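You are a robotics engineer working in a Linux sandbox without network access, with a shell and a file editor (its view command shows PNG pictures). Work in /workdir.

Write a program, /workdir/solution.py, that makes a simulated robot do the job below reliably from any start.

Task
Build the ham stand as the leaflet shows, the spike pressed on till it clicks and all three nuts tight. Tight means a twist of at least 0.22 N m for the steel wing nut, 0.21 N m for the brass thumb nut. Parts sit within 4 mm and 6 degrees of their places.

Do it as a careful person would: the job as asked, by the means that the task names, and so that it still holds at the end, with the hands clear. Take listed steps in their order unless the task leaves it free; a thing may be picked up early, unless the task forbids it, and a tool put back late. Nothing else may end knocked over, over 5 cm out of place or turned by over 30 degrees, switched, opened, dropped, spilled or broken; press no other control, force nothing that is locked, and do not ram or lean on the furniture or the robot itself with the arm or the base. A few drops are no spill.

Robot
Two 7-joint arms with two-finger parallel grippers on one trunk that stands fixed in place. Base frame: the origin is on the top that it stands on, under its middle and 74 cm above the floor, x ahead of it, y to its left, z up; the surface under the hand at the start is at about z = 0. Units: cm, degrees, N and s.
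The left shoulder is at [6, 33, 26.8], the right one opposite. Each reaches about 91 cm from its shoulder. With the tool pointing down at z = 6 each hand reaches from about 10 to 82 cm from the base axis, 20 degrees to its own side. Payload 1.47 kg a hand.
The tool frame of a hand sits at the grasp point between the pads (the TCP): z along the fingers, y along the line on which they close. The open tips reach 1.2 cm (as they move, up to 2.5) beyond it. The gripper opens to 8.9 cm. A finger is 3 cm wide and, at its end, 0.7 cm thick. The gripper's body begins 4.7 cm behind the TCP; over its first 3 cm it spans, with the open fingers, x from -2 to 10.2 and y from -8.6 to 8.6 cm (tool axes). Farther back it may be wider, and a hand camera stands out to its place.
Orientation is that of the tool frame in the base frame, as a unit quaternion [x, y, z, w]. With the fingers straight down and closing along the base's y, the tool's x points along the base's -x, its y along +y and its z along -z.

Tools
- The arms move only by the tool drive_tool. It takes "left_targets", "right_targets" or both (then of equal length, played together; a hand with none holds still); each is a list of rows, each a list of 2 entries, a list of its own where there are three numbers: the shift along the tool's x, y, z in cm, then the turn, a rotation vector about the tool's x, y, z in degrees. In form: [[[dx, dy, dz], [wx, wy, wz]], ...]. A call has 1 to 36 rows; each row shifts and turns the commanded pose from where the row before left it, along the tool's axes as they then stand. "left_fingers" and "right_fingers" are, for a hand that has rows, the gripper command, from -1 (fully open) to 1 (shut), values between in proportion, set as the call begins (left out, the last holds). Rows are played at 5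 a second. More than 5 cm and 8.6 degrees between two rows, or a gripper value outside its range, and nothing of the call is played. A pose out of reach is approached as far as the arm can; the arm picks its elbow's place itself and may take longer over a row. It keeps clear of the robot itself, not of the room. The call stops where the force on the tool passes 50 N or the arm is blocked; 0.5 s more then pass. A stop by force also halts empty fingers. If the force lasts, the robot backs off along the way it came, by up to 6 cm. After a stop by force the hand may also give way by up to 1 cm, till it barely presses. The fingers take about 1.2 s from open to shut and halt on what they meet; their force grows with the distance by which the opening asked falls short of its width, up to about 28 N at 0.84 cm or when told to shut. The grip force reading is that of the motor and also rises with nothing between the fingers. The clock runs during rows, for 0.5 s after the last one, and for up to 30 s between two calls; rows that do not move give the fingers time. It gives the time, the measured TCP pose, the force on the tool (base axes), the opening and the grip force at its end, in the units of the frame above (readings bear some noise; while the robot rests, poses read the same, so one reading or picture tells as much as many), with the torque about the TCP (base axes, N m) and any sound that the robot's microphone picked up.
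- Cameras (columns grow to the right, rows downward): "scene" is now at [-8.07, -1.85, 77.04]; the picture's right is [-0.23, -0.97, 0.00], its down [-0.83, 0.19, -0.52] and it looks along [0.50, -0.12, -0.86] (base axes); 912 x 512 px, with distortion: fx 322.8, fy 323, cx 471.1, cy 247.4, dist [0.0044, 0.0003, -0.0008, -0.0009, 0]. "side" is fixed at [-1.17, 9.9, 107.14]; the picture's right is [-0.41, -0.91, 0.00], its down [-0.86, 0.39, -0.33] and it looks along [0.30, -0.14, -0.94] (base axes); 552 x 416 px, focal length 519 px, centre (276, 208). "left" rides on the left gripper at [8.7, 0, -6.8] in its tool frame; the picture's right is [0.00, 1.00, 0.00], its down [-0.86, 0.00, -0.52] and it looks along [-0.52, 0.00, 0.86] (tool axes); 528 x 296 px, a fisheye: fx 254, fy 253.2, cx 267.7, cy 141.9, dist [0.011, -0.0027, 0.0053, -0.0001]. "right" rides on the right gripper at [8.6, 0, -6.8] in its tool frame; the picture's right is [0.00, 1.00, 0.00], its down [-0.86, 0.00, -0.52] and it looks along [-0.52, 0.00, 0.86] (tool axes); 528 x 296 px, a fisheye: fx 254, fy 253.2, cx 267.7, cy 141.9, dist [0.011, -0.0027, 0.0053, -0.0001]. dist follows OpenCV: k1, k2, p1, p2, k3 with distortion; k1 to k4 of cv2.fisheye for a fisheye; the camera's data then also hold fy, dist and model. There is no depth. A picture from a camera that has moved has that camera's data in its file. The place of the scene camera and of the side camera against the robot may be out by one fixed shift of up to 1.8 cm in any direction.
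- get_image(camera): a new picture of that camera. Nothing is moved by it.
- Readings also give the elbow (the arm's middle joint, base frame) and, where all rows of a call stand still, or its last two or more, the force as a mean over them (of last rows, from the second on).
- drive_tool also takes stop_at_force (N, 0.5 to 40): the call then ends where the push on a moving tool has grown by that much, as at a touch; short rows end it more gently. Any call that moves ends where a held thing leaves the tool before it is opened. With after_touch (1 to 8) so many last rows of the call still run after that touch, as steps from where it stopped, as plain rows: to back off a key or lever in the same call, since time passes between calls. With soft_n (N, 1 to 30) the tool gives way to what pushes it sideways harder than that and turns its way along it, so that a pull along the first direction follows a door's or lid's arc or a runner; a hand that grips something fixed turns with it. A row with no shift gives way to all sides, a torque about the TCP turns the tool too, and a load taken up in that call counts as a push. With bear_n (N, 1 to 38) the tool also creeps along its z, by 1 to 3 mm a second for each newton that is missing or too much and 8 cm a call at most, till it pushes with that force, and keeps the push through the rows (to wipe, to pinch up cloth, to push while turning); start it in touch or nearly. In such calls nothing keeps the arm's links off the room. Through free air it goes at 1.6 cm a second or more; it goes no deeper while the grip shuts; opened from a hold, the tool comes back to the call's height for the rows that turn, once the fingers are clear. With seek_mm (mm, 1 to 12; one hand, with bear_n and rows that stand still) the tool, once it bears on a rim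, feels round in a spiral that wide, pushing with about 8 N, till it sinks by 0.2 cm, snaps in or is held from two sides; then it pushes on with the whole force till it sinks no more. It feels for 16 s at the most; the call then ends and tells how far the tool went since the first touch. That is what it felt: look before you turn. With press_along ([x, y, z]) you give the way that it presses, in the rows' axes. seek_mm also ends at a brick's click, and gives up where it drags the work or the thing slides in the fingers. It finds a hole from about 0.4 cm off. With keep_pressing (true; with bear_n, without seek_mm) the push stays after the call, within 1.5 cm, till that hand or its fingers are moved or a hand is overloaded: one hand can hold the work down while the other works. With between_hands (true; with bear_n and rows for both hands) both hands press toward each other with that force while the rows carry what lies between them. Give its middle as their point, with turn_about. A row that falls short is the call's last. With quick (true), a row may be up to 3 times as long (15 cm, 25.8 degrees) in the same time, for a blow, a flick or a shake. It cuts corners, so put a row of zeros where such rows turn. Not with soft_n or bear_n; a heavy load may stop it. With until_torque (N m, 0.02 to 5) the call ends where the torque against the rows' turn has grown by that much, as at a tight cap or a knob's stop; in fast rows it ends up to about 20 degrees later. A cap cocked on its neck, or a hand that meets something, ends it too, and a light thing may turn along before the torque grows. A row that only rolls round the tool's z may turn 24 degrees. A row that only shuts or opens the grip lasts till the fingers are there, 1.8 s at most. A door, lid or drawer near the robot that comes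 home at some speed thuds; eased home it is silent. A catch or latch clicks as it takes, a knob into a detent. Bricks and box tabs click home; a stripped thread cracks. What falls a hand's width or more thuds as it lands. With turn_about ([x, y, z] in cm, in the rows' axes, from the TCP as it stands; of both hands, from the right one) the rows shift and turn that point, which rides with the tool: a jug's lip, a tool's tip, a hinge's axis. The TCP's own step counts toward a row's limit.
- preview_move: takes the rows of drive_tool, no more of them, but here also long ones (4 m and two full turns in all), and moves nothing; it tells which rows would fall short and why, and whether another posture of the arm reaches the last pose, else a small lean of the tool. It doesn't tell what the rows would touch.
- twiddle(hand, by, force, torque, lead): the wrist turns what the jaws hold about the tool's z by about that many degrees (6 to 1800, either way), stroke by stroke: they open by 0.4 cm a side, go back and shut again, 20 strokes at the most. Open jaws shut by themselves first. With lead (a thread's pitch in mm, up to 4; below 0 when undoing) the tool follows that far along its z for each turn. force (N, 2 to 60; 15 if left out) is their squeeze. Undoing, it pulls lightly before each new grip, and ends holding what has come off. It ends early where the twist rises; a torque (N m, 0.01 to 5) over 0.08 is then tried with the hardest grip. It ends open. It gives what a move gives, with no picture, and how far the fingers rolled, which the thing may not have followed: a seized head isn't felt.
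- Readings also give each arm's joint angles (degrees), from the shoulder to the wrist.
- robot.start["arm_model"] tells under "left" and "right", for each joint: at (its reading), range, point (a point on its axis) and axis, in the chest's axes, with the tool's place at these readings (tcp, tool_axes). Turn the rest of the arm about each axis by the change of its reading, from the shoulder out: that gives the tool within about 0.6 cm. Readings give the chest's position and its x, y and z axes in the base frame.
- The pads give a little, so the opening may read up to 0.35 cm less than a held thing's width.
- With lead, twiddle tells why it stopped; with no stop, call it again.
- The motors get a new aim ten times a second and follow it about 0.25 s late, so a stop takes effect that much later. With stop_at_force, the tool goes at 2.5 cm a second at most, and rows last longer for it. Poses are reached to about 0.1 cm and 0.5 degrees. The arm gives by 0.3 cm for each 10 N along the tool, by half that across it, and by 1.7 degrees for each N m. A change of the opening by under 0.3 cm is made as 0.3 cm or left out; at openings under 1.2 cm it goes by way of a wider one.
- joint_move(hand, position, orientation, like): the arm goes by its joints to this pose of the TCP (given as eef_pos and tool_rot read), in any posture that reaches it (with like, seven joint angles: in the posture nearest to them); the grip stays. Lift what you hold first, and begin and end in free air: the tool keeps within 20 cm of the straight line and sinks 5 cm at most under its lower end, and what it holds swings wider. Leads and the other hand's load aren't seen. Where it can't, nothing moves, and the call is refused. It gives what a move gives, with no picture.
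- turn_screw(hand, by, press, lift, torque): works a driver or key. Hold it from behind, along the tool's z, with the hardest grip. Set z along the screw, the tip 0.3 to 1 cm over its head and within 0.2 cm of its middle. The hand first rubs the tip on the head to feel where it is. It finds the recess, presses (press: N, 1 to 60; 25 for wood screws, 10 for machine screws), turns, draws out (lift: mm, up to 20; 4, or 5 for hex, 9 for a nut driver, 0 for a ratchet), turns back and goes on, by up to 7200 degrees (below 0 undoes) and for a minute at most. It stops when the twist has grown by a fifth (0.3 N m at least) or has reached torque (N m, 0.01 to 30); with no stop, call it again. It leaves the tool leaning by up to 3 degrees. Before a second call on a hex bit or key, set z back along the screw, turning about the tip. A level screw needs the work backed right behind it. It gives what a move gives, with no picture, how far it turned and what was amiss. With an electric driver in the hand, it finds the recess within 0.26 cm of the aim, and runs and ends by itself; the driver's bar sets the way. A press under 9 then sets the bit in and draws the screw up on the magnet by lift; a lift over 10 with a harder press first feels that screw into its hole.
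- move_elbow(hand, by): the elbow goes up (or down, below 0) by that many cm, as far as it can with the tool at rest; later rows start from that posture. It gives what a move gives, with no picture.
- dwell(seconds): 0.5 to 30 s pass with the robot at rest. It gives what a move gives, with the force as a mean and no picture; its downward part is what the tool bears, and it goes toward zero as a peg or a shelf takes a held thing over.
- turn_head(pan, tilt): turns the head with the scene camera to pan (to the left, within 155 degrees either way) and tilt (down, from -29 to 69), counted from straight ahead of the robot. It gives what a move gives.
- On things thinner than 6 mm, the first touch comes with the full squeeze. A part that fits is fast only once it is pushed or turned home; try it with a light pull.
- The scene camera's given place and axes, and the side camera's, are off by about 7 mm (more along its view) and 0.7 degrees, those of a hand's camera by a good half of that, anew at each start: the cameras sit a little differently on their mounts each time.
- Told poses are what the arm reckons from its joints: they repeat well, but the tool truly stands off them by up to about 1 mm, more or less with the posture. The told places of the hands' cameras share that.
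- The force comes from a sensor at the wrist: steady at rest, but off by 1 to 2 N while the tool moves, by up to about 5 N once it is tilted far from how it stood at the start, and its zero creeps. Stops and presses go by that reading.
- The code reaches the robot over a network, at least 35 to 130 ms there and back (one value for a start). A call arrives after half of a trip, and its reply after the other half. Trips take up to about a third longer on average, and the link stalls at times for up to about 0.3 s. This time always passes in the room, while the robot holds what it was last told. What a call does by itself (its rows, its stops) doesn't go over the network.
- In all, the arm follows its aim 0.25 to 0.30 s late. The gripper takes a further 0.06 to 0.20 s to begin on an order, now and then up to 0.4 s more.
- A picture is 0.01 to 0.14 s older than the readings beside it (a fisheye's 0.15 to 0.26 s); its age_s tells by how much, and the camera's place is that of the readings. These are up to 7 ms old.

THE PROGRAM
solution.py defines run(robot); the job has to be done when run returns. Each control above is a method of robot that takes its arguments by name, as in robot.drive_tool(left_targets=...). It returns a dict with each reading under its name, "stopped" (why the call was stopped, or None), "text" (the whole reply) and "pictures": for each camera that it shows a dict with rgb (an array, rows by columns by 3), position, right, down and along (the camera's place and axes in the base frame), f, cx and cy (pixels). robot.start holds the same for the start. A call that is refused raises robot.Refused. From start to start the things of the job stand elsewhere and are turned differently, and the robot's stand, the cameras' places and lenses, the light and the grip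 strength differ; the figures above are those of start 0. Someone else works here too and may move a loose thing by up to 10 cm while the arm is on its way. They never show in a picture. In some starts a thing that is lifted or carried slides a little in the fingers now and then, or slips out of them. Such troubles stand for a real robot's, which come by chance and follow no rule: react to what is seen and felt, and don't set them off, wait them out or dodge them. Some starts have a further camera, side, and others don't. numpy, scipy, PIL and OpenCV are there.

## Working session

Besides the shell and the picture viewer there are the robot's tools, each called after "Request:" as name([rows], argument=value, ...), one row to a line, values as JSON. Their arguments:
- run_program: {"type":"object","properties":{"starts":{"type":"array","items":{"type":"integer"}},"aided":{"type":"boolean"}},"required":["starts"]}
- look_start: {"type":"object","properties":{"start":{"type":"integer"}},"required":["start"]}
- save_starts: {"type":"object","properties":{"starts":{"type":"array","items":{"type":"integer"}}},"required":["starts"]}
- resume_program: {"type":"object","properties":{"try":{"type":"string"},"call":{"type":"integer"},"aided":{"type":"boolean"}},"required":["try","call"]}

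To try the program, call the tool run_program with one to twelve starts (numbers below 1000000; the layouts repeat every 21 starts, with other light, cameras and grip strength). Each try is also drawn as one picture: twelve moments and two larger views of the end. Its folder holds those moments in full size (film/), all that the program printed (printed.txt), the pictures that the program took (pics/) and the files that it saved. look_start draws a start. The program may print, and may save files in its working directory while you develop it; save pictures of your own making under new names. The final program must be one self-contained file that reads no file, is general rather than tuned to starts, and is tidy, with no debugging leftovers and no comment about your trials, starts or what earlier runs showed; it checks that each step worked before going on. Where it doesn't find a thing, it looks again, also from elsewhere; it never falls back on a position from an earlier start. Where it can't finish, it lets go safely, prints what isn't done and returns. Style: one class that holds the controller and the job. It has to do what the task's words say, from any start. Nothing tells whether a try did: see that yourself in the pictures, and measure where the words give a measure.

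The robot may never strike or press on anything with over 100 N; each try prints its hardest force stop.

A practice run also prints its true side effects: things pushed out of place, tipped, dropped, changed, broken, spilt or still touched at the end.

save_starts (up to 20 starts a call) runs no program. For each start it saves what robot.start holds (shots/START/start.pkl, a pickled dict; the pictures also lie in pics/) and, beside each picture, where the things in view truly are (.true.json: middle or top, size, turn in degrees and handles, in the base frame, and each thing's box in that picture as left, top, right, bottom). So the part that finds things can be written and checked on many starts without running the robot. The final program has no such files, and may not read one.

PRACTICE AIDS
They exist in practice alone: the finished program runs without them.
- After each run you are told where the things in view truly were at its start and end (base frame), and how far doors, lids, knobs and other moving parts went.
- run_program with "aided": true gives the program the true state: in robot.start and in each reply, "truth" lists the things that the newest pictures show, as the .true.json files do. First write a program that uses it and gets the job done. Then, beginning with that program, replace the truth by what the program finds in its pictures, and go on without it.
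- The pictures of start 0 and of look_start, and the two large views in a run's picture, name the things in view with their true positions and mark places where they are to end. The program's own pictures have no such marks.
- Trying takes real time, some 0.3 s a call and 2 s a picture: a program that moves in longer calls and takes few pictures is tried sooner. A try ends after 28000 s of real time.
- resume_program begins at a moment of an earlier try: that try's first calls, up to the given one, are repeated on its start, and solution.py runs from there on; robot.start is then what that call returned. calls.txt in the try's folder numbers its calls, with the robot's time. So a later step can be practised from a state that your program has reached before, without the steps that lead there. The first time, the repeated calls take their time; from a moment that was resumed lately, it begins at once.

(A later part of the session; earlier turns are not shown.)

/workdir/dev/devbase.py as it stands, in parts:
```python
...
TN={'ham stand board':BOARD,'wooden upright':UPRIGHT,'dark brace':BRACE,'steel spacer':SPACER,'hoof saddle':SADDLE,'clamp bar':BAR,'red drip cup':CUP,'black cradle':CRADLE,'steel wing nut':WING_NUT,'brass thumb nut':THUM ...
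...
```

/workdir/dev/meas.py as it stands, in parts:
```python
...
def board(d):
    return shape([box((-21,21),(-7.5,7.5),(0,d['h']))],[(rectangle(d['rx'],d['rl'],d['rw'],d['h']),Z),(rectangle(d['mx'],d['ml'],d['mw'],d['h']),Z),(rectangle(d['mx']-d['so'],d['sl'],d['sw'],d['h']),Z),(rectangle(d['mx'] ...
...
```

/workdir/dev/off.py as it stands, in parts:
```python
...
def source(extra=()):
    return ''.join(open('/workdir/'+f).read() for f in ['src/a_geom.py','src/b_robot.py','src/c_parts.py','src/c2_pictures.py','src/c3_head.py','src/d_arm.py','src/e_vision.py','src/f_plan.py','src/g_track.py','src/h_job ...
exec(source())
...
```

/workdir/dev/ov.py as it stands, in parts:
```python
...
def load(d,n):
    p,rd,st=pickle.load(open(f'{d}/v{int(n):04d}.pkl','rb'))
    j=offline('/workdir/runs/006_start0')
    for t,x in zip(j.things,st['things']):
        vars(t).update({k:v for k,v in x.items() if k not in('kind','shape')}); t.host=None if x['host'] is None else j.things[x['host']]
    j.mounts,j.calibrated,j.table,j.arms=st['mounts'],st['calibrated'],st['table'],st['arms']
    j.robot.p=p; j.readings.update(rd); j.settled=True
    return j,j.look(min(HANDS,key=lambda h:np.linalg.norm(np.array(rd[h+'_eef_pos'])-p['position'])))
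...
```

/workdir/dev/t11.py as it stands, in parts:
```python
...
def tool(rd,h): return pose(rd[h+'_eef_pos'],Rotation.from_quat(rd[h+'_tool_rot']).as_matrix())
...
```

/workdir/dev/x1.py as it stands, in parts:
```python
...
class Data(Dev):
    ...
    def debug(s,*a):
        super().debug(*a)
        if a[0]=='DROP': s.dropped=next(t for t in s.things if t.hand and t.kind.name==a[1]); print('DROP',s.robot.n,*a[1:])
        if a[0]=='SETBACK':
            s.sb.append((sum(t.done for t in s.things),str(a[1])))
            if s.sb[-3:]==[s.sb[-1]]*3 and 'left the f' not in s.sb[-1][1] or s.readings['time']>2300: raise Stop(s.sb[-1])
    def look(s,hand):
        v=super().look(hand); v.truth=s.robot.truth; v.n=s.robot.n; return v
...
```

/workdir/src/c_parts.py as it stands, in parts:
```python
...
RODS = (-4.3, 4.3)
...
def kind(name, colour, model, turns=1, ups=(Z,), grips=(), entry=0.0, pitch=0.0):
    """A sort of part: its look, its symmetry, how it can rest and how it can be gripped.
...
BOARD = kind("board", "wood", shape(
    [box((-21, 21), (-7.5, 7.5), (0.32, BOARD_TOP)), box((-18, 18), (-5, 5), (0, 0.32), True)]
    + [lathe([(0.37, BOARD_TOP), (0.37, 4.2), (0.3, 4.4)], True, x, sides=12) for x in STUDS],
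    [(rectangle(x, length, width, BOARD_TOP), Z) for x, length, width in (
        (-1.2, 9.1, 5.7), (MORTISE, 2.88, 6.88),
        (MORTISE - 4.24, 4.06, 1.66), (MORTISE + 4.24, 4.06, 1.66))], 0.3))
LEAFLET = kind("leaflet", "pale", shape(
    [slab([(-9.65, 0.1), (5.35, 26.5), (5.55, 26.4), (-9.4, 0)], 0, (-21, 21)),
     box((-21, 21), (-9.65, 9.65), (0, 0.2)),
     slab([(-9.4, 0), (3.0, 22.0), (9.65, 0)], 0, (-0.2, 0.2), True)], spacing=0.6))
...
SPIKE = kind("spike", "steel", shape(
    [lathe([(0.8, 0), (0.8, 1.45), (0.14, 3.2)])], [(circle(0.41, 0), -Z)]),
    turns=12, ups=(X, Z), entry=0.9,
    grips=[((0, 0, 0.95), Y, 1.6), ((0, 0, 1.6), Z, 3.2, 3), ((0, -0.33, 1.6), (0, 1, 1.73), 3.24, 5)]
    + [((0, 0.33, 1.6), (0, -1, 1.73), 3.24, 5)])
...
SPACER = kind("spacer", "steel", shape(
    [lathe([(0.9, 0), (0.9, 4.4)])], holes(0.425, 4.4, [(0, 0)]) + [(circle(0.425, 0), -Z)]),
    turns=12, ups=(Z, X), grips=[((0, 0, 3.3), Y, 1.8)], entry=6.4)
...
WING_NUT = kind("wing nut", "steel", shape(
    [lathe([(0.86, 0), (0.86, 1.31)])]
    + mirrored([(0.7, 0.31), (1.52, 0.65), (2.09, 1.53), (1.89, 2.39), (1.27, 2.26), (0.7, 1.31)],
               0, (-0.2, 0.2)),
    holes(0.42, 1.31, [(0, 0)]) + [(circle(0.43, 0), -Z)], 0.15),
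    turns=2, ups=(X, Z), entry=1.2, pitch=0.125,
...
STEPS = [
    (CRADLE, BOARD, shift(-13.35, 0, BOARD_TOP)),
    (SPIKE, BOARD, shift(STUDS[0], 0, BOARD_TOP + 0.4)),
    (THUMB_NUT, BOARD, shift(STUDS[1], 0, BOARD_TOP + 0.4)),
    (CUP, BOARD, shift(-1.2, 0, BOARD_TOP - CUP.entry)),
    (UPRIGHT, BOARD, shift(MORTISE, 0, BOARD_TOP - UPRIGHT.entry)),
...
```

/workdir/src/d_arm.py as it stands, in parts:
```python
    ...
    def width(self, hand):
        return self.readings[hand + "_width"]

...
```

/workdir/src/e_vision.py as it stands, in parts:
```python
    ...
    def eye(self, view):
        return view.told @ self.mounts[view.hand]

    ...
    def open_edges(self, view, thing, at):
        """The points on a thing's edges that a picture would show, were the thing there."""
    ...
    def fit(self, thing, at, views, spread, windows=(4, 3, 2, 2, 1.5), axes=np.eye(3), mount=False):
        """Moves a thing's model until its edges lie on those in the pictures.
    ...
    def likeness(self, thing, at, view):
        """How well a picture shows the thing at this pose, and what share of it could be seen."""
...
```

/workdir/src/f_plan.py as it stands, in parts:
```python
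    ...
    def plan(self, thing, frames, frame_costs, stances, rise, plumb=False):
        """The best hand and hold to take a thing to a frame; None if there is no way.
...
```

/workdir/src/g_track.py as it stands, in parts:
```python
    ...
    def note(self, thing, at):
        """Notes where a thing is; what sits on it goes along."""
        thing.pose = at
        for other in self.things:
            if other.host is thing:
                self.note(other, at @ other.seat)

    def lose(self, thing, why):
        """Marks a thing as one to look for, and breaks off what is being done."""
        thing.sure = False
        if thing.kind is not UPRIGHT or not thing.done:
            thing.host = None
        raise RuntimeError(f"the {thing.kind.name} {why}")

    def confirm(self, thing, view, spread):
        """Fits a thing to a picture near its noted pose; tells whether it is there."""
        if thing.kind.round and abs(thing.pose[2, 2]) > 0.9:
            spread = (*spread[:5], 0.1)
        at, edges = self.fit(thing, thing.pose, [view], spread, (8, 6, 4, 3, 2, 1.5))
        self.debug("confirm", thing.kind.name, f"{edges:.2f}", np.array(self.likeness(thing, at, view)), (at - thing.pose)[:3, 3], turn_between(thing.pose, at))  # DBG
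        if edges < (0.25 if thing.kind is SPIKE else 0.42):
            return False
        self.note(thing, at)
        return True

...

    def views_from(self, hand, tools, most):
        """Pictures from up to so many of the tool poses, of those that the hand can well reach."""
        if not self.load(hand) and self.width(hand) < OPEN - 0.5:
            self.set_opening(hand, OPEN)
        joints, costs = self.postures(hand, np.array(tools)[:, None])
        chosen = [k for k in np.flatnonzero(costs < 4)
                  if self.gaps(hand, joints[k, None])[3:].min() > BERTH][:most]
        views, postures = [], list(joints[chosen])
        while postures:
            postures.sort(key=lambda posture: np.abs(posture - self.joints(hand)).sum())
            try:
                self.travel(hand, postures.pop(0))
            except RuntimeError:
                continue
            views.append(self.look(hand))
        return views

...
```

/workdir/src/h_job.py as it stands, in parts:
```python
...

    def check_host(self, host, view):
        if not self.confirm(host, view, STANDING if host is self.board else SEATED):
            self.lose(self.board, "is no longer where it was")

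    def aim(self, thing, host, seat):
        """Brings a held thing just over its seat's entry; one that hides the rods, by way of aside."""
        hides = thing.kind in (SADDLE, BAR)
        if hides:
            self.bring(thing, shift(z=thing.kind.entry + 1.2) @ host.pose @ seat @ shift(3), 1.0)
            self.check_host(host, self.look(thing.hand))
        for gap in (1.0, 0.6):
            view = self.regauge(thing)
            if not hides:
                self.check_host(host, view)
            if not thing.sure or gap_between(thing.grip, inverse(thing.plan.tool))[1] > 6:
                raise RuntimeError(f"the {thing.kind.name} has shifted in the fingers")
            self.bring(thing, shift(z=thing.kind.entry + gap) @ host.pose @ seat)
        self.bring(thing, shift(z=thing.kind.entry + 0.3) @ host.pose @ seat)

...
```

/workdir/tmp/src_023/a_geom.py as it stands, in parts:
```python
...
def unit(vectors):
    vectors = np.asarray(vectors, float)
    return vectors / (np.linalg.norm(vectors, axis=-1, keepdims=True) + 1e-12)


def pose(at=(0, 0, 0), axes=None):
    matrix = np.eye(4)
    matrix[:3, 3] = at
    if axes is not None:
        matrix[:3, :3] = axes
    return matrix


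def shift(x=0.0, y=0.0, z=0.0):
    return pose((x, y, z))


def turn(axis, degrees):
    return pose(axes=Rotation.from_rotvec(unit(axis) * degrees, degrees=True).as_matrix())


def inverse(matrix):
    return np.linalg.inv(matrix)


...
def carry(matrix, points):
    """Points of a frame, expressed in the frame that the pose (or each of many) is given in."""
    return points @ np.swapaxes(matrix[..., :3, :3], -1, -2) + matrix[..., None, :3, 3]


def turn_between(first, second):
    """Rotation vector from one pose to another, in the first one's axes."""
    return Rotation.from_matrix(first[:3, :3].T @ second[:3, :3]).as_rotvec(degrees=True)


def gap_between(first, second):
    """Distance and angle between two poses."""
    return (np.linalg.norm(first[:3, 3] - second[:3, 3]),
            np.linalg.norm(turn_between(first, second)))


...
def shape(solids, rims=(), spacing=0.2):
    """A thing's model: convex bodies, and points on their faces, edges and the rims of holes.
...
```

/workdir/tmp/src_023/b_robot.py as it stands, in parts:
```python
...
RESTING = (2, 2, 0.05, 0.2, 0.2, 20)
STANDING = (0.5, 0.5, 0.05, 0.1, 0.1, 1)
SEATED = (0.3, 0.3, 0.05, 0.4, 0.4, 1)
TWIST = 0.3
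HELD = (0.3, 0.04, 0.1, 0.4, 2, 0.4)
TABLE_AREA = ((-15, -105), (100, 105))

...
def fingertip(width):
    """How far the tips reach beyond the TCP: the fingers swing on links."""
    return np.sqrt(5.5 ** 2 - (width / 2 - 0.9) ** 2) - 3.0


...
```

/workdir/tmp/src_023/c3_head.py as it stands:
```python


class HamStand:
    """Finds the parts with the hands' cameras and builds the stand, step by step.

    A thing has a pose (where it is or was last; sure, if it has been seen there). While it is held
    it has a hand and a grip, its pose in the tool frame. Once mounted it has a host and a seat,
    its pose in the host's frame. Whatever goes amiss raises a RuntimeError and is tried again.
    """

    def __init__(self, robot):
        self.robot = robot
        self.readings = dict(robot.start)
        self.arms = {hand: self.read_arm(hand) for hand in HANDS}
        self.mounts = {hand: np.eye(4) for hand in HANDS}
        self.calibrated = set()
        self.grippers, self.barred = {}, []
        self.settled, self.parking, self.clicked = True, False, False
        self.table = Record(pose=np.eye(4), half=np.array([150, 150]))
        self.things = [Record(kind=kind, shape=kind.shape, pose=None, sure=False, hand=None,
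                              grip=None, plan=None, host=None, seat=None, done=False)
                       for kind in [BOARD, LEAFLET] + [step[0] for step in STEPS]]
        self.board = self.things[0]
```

View /workdir/tmp/a.png

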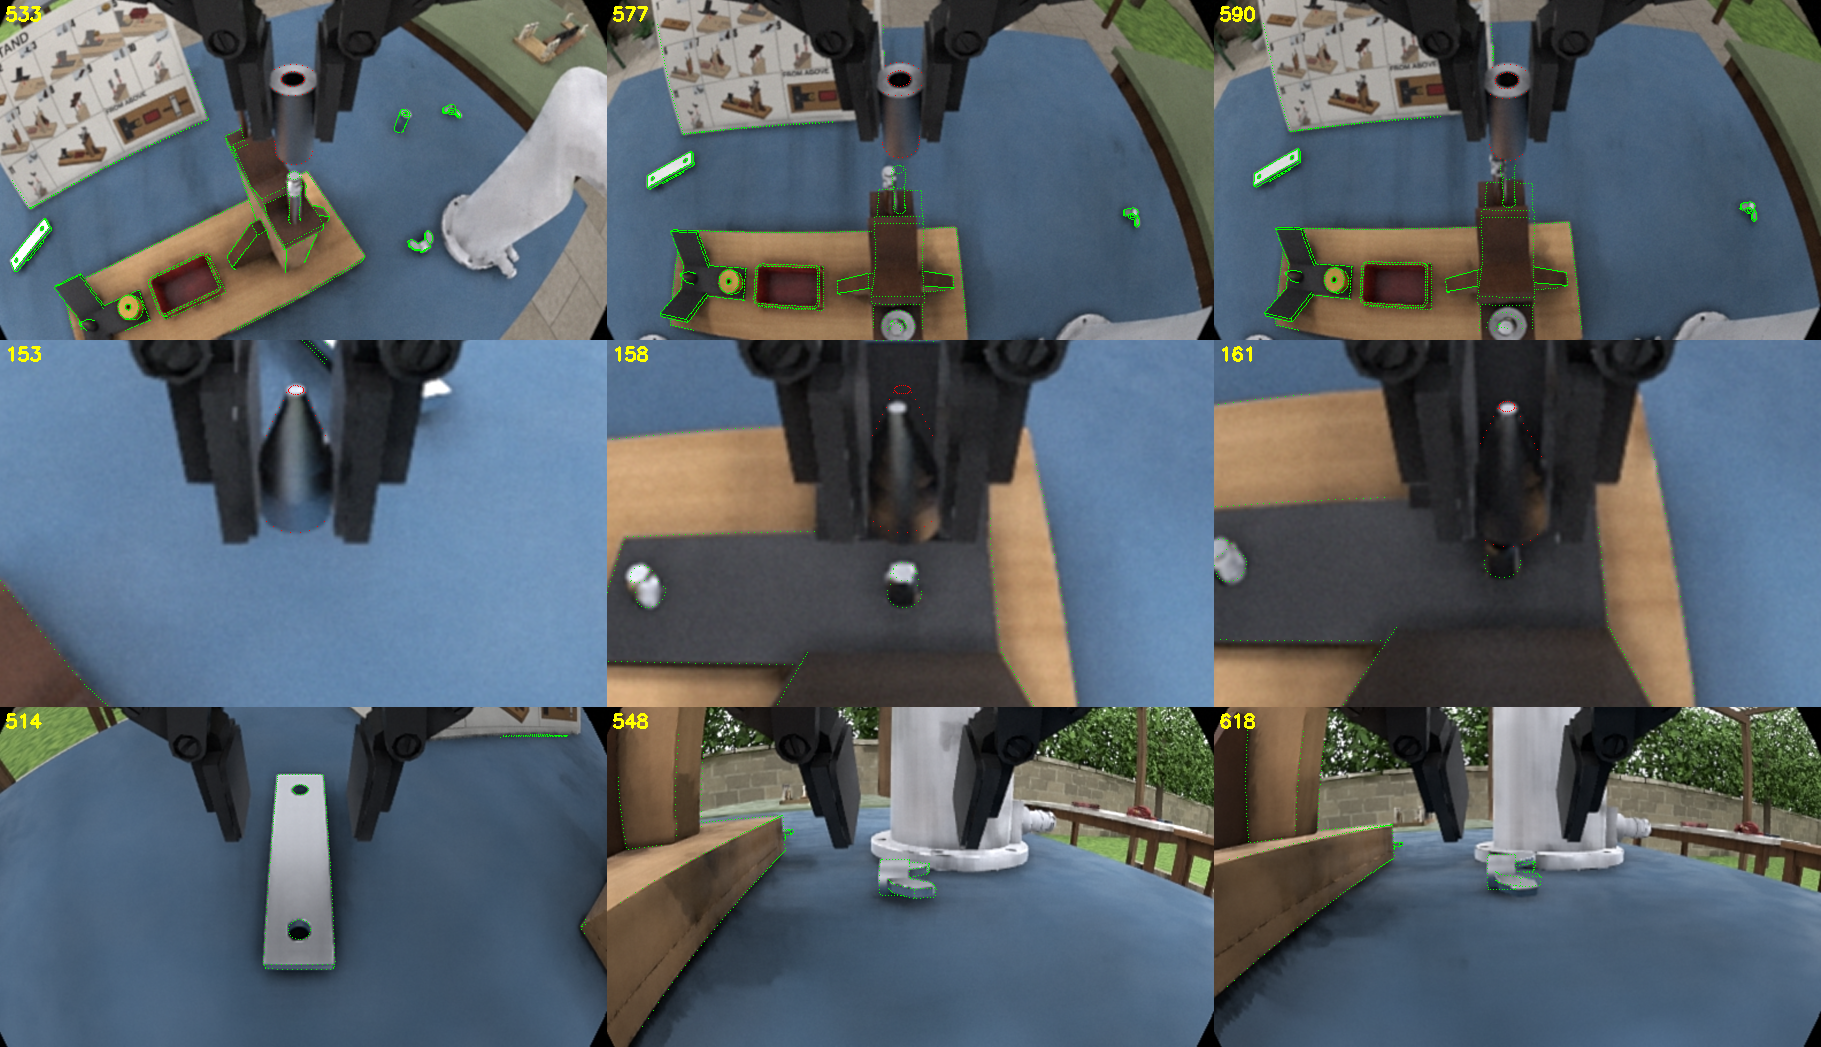

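```bash
cd /workdir; python3 - <<'EOF'
def sub(f,a,b,n=1):
    s=open(f).read(); assert s.count(a)>=1,(f,a); open(f,'w').write(s.replace(a,b,n))
def cut(f,a,b,new):
    s=open(f).read(); i=s.index(a); k=s.index(b,i) if b else len(s); open(f,'w').write(s[:i]+new+s[k:])
sub('src/b_robot.py','''SEATED = (0.3, 0.3, 0.05, 0.4, 0.4, 1)
TWIST = 0.3
HELD = (0.3, 0.04, 0.1, 0.4, 2, 0.4)
''','''MORTISED = (0.1, 0.1, 0.04, 0.12, 0.12, 0.3)
SEATED = (0.06, 0.06, 0.3, 1, 1, 1)
HELD = (0.06, 0.04, 0.05, 0.3, 0.4, 0.3)
SLID = (0.02, 0.04, 0.3, 0.3, 0.5, 0.3)
TWIST = 0.3
''')
sub('src/c3_head.py','grip=None, plan=None','grip=None, anchor=None, plan=None')
cut('src/g_track.py','    def confirm(self','    def views_from(self','''    def hidden(self, thing, at, view):
        return len(self.open_edges(view, thing, at)) < 20

    def confirm(self, thing, view, spread):
        """Fits a thing to a picture near its noted pose; false if it is seen not to be there."""
        if self.hidden(thing, thing.pose, view):
            return True
        if thing.kind.round and abs(thing.pose[2, 2]) > 0.9:
            spread = (*spread[:5], 0.1)
        at, edges = self.fit(thing, thing.pose, [view], spread, (8, 6, 4, 3, 2, 1.5))
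        self.debug("confirm", thing.kind.name, f"{edges:.2f}", np.array(self.likeness(thing, at, view)), (at - thing.pose)[:3, 3], turn_between(thing.pose, at))  # DBG
        if edges < (0.25 if thing.kind is SPIKE else 0.42):
            return False
        self.note(thing, at)
        return True

    def check_host(self, host, view):
        """Measures anew where the board is, and with that the upright, if this is the host."""
        if not self.confirm(self.board, view, STANDING):
            self.lose(self.board, "is no longer where it was")
        if host is not self.board:
            at, edges = self.fit(host, self.board.pose @ host.seat, [view], MORTISED)
            self.debug("upright", f"{edges:.2f}", (at - host.pose)[:3, 3], turn_between(host.pose, at))  # DBG
            self.note(host, at)

    def regauge(self, thing):
        """Measures how a held thing sits between the fingers, also where it has slid or swung."""
        view = self.look(thing.hand)
        anchor = view.tool @ thing.anchor
        if self.hidden(thing, anchor, view):
            return view
        closing = view.tool[:3, 1]
        down = unit(closing * closing[2] - Z)
        axes = np.c_[np.cross(closing, down), closing, down]
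        pad = view.tool @ shift(z=fingertip(self.width(thing.hand)) - 0.7)

        def trial(slide, swing):
            start = pose(slide * down) @ pad @ turn(Y, swing) @ inverse(pad) @ anchor
            at, edges = self.fit(thing, start, [view], SLID, (6, 4, 2, 1.5), axes)
            doubt = 0.1 * (abs((at - anchor)[:3, 3] @ down) > 0.17) + (0.1 + abs(swing) / 200) * (
                swing != 0)
            return edges + 0.4 * self.likeness(thing, at, view)[0] - doubt, edges, at

        trials = [trial(slide, 0) for slide in np.arange(-0.6, 2.2, 0.3)]
        if max(edges for _, edges, _ in trials) < 0.75:
            trials += [trial(slide, side * swing) for slide in np.arange(0, 1.9, 0.45)
                       for swing in (6, 13, 22, 33, 46, 60) for side in (1, -1)]
        _, edges, at = max(trials, key=lambda found: found[0])
        distance, angle = gap_between(at, anchor)
        if edges > 0.4 and (distance > 0.2 or angle > 3):
            thing.anchor = inverse(view.tool) @ at
        else:
            at, edges = self.fit(thing, anchor, [view], HELD, axes=axes)
        thing.sure = edges > 0.33
        thing.grip = inverse(view.tool) @ at if thing.sure else thing.anchor
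        self.debug("held", thing.kind.name, f"{edges:.2f}", (inverse(view.tool) @ (at - anchor))[:3, 3], turn_between(anchor, at))  # DBG
        return view

''')
cut('src/h_job.py','    def check_host(self','    def aim(self','')
EOF
cd dev; cat > t15.py <<'EOF'
# replay of holds with the present regauge and check_host; errors against truth in tool axes
from ov import *
cv2.setNumThreads(1)
KS=[BOARD,LEAFLET]+[s[0] for s in STEPS]; R={}; U={}
for a in sys.argv[1:]:
  for d in sorted(glob.glob('/workdir/runs/'+a)):
    F=sorted(glob.glob(d+'/v*.pkl')); last=None; prev=None; cnt=0
    for f in F:
        p,rd,st=pickle.load(open(f,'rb')); k=[i for i,t in enumerate(st['things']) if t['hand']]; n=int(f[-8:-4])
        if not k: last=None; prev=n; continue
        k=k[0]
        if last==k and cnt>7: continue
        j,v=load(d,n); th=j.things[k]
        if v.hand!=th.hand: continue
        if last!=k:
            j0,v0=load(d,prev); t0=j0.things[k]; j0.confirm(t0,v0,RESTING)
            g=[l for l in open(d+'/log.txt') if l.startswith(f'{n-3} ')][0].split('-> ')[1].split(']')[0][1:]
            T=pose(eval(g),v.tool[:3,:3]); e=inverse(T)@t0.pose@th.plan.tool
            anchor=shift(e[0,3],0,e[2,3])@turn(Y,turn_between(np.eye(4),e)[1])@inverse(th.plan.tool); last=k; cnt=0
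            if np.linalg.norm(e[:3,3])>.6: anchor=th.grip
        cnt+=1; th.anchor=th.grip=anchor; j.look=lambda h:v; j.regauge(th); moved=th.anchor is not anchor; anchor=th.anchor
        c=carry(v.tool@th.grip,th.shape.middle[None])[0]; tr=[u for u in st['truth'] or [] if TN.get(u['name']) is th.kind]
        if not tr: continue
        u=min(tr,key=lambda u:np.linalg.norm(c-u['centre'])); ax=np.c_[np.cross(v.tool[:3,1],-Z),v.tool[:3,1],-Z]; e=(c-u['centre'])@ax
        R.setdefault(th.kind.name,[]).append(e)
        if moved or not th.sure or np.abs(e).max()>.25: print(d[-7:],n,th.kind.name,'moved'*moved,'UNSURE'*(not th.sure),e.round(2),'swing',turn_between(inverse(th.plan.tool),th.grip).round(0))
        if k>8 and j.things[6].done and np.linalg.norm((v.tool-j.things[6].pose)[:2,3])<9 and v.tool[2,3]>24:
            try: j.check_host(j.things[6],v)
            except RuntimeError as x: print(d[-7:],n,x); continue
            tu=[u for u in st['truth'] if u['name']=='wooden upright']
            if tu:
                y=RODS[np.argmin([np.linalg.norm(carry(j.things[6].pose,np.array([[0,y,24]]))[0]-c) for y in RODS])]*(th.kind in(SPACER,WING_NUT))
                yaw=[u for u in st['truth'] if u['name']=='ham stand board']
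                eu=(carry(j.things[6].pose,np.array([[0,0,24.]]))[0]-np.r_[tu[0]['centre'][:2],25.3])@ax
                U.setdefault(th.kind.name,[]).append(eu-e)
for D in (R,U):
  for k,r in D.items(): r=np.array(r); print(f'{k:16s}{len(r):3d}',np.median(r,0).round(2),r.std(0).round(2),end=' |')
  print()
EOF
bash par2.sh t15.py "025_start[0-4]" "025_start[5-9] 025_start1?"
```

```text
_start1 468 brace moved  [ 0.19  0.09 -0.19] swing [ 0.  0. -0.]
_start2 778 wing nut moved  [-0.35  0.05  0.35] swing [ 0. -0. -0.]
_start2 784 wing nut   [-0.33  0.04  0.41] swing [ 0. -0. -0.]
_start2 787 wing nut   [-0.31  0.08  0.45] swing [ 0.  0. -0.]
_start3 326 drip cup   [-0.38 -0.1   0.02] swing [ 0. -0.  0.]
_start3 332 drip cup   [-0.38  0.05  0.08] swing [-0. -0.  0.]
_start3 335 drip cup   [-0.33  0.05  0.09] swing [0. 0. 0.]
_start3 411 brace moved  [ 0.01 -0.03 -0.07] swing [-0. -7.  0.]
_start4 127 spike moved  [-0.06 -0.02  0.31] swing [0. 0. 0.]
_start4 397 brace moved  [ 0.04  0.06 -0.12] swing [-1. -1.  0.]
_start4 405 brace   [ 0.04 -0.04 -0.41] swing [-1. -1.  0.]
_start4 411 brace moved  [ 0.06  0.07 -0.19] swing [-0. -1. -0.]
cradle           15 [-0.06  0.04  0.03] [0.04 0.05 0.04] |spike            25 [-0.04  0.02 -0.01] [0.06 0.04 0.09] |brass thumb nut  17 [-0.05  0.04 -0.03] [0.05 0.05 0.05] |drip cup         15 [-0.09  0.02  0.04] [0.12 0.06 0.04] |upright          15 [-0.05 -0.01 -0.08] [0.04 0.03 0.04] |brace            38 [ 0.01  0.03 -0.01] [0.06 0.04 0.12] |saddle           12 [ 0.01  0.02 -0.01] [0.05 0.04 0.04] |spacer           27 [ 0.04  0.   -0.03] [0.05 0.05 0.04] |clamp bar        11 [-0.01 -0.    0.06] [0.03 0.02 0.03] |wing nut         11 [-0.09  0.05  0.01] [0.15 0.04 0.19] |
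saddle            9 [-0.02 -0.01 -0.04] [0.02 0.03 0.03] |spacer           21 [ 0.01 -0.03  0.03] [0.08 0.06 0.04] |clamp bar         9 [ 0.03  0.01 -0.08] [0.03 0.04 0.02] |wing nut          4 [ 0.21  0.03 -0.19] [0.19 0.06 0.22] |
_start5 158 spike moved  [ 0.02  0.06 -0.04] swing [ 0.  0. -0.]
_start6 178 spike moved  [-0.06  0.03 -0.14] swing [-0. -0. -0.]
_start6 441 drip cup moved  [ 0.01  0.06 -0.11] swing [-0.  0. -0.]
_start6 475 upright moved  [-0.09 -0.02 -0.06] swing [ 0.  1. -0.]
_start6 497 brace moved  [ 0.09  0.12 -0.15] swing [ 0.  0. -0.]
_start7 129 spike moved  [0.01 0.01 0.77] swing [ 0.  0. -0.]
_start8 185 spike   [ 0.28 -0.04 -0.17] swing [-0. -0.  0.]
_start8 190 spike   [-0.09 -0.06 -0.32] swing [-0. -0. -0.]
_start9 371 brace moved  [-0.04  0.08  0.21] swing [ 0. -0. -0.]
_start9 620 wing nut moved  [-0.06  0.01  0.31] swing [-0. -0. -0.]
start10 311 drip cup   [-0.46  0.07  0.06] swing [-0.  0.  0.]
start11 256 spike moved  [0.14 0.03 0.49] swing [ 0. -0. -0.]
start11 435 drip cup   [-0.28  0.05  0.01] swing [0. 0. 0.]
start11 444 drip cup   [-0.31 -0.03  0.1 ] swing [ 0. -0. -0.]
start11 636 brace moved  [ 0.16 -0.   -0.04] swing [-0. -7.  0.]
start11 855 clamp bar moved  [-0.07 -0.01  0.09] swing [-0.  0. -0.]
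cradle           21 [-0.02  0.04  0.01] [0.05 0.06 0.06] |spike            43 [ 0.01  0.01 -0.04] [0.09 0.06 0.16] |brass thumb nut  15 [-0.02  0.05  0.01] [0.04 0.04 0.05] |drip cup         16 [-0.07  0.05  0.01] [0.14 0.04 0.06] |upright          15 [-0.06  0.04 -0.07] [0.05 0.06 0.03] |brace            44 [0.05 0.02 0.01] [0.07 0.04 0.08] |saddle           10 [-0.04  0.03  0.01] [0.03 0.05 0.03] |spacer           16 [ 0.01  0.02 -0.03] [0.08 0.06 0.03] |clamp bar         8 [-0.01 -0.    0.09] [0.04 0.07 0.06] |wing nut         24 [-0.02  0.02  0.05] [0.05 0.06 0.08] |
saddle            6 [0.02 0.02 0.02] [0.07 0.03 0.04] |spacer           12 [-0.05 -0.05  0.05] [0.07 0.07 0.03] |clamp bar         6 [ 0.05 -0.01 -0.07] [0.04 0.01 0.05] |wing nut          6 [ 0.08 -0.01 -0.04] [0.2  0.1  0.04] |
```

```bash
cd /workdir; ls; wc -l src/*.py dev/*.py; cat dev/mk.sh; nproc; free -g
```

```text
dev
pics
runs
shots
solution.py
src
start0
tmp
   178 src/a_geom.py
    78 src/b_robot.py
    62 src/c2_pictures.py
    23 src/c3_head.py
   124 src/c_parts.py
   385 src/d_arm.py
   247 src/e_vision.py
   145 src/f_plan.py
   202 src/g_track.py
   262 src/h_job.py
    38 dev/base.py
    13 dev/cal1.py
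    20 dev/cal2.py
    35 dev/carve.py
    20 dev/col.py
    59 dev/devbase.py
    14 dev/e1.py
    33 dev/e2.py
    32 dev/e3.py
    28 dev/e4.py
    52 dev/e5.py
    59 dev/e6.py
    38 dev/fit1.py
    27 dev/fit2.py
     6 dev/head_tmp.py
    17 dev/lg.py
    14 dev/lib.py
    76 dev/meas.py
    14 dev/mont.py
    23 dev/off.py
    29 dev/ov.py
    12 dev/pk.py
    29 dev/rect.py
    17 dev/t1.py
    17 dev/t10.py
    22 dev/t11.py
    11 dev/t12.py
    24 dev/t13.py
    31 dev/t14.py
    38 dev/t15.py
    25 dev/t2.py
    22 dev/t3.py
    19 dev/t4.py
     9 dev/t5.py
    18 dev/t6.py
    36 dev/t7.py
    25 dev/t8.py
    13 dev/t9.py
    31 dev/x1.py
     5 dev/x2.py
  2757 total
cd /workdir; cat src/a_geom.py src/b_robot.py src/c_parts.py src/c2_pictures.py src/c3_head.py src/d_arm.py src/e_vision.py src/f_plan.py src/g_track.py src/h_job.py $( [ -f src/i_main.py ] && echo src/i_main.py ) ${1:+dev/devbase.py dev/$1} > solution.py; python3 -c "import ast;ast.parse(open('solution.py').read())"
2
               total        used        free      shared  buff/cache   available
Mem:               3           0           3           0           0           3
Swap:              0           0           0
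```

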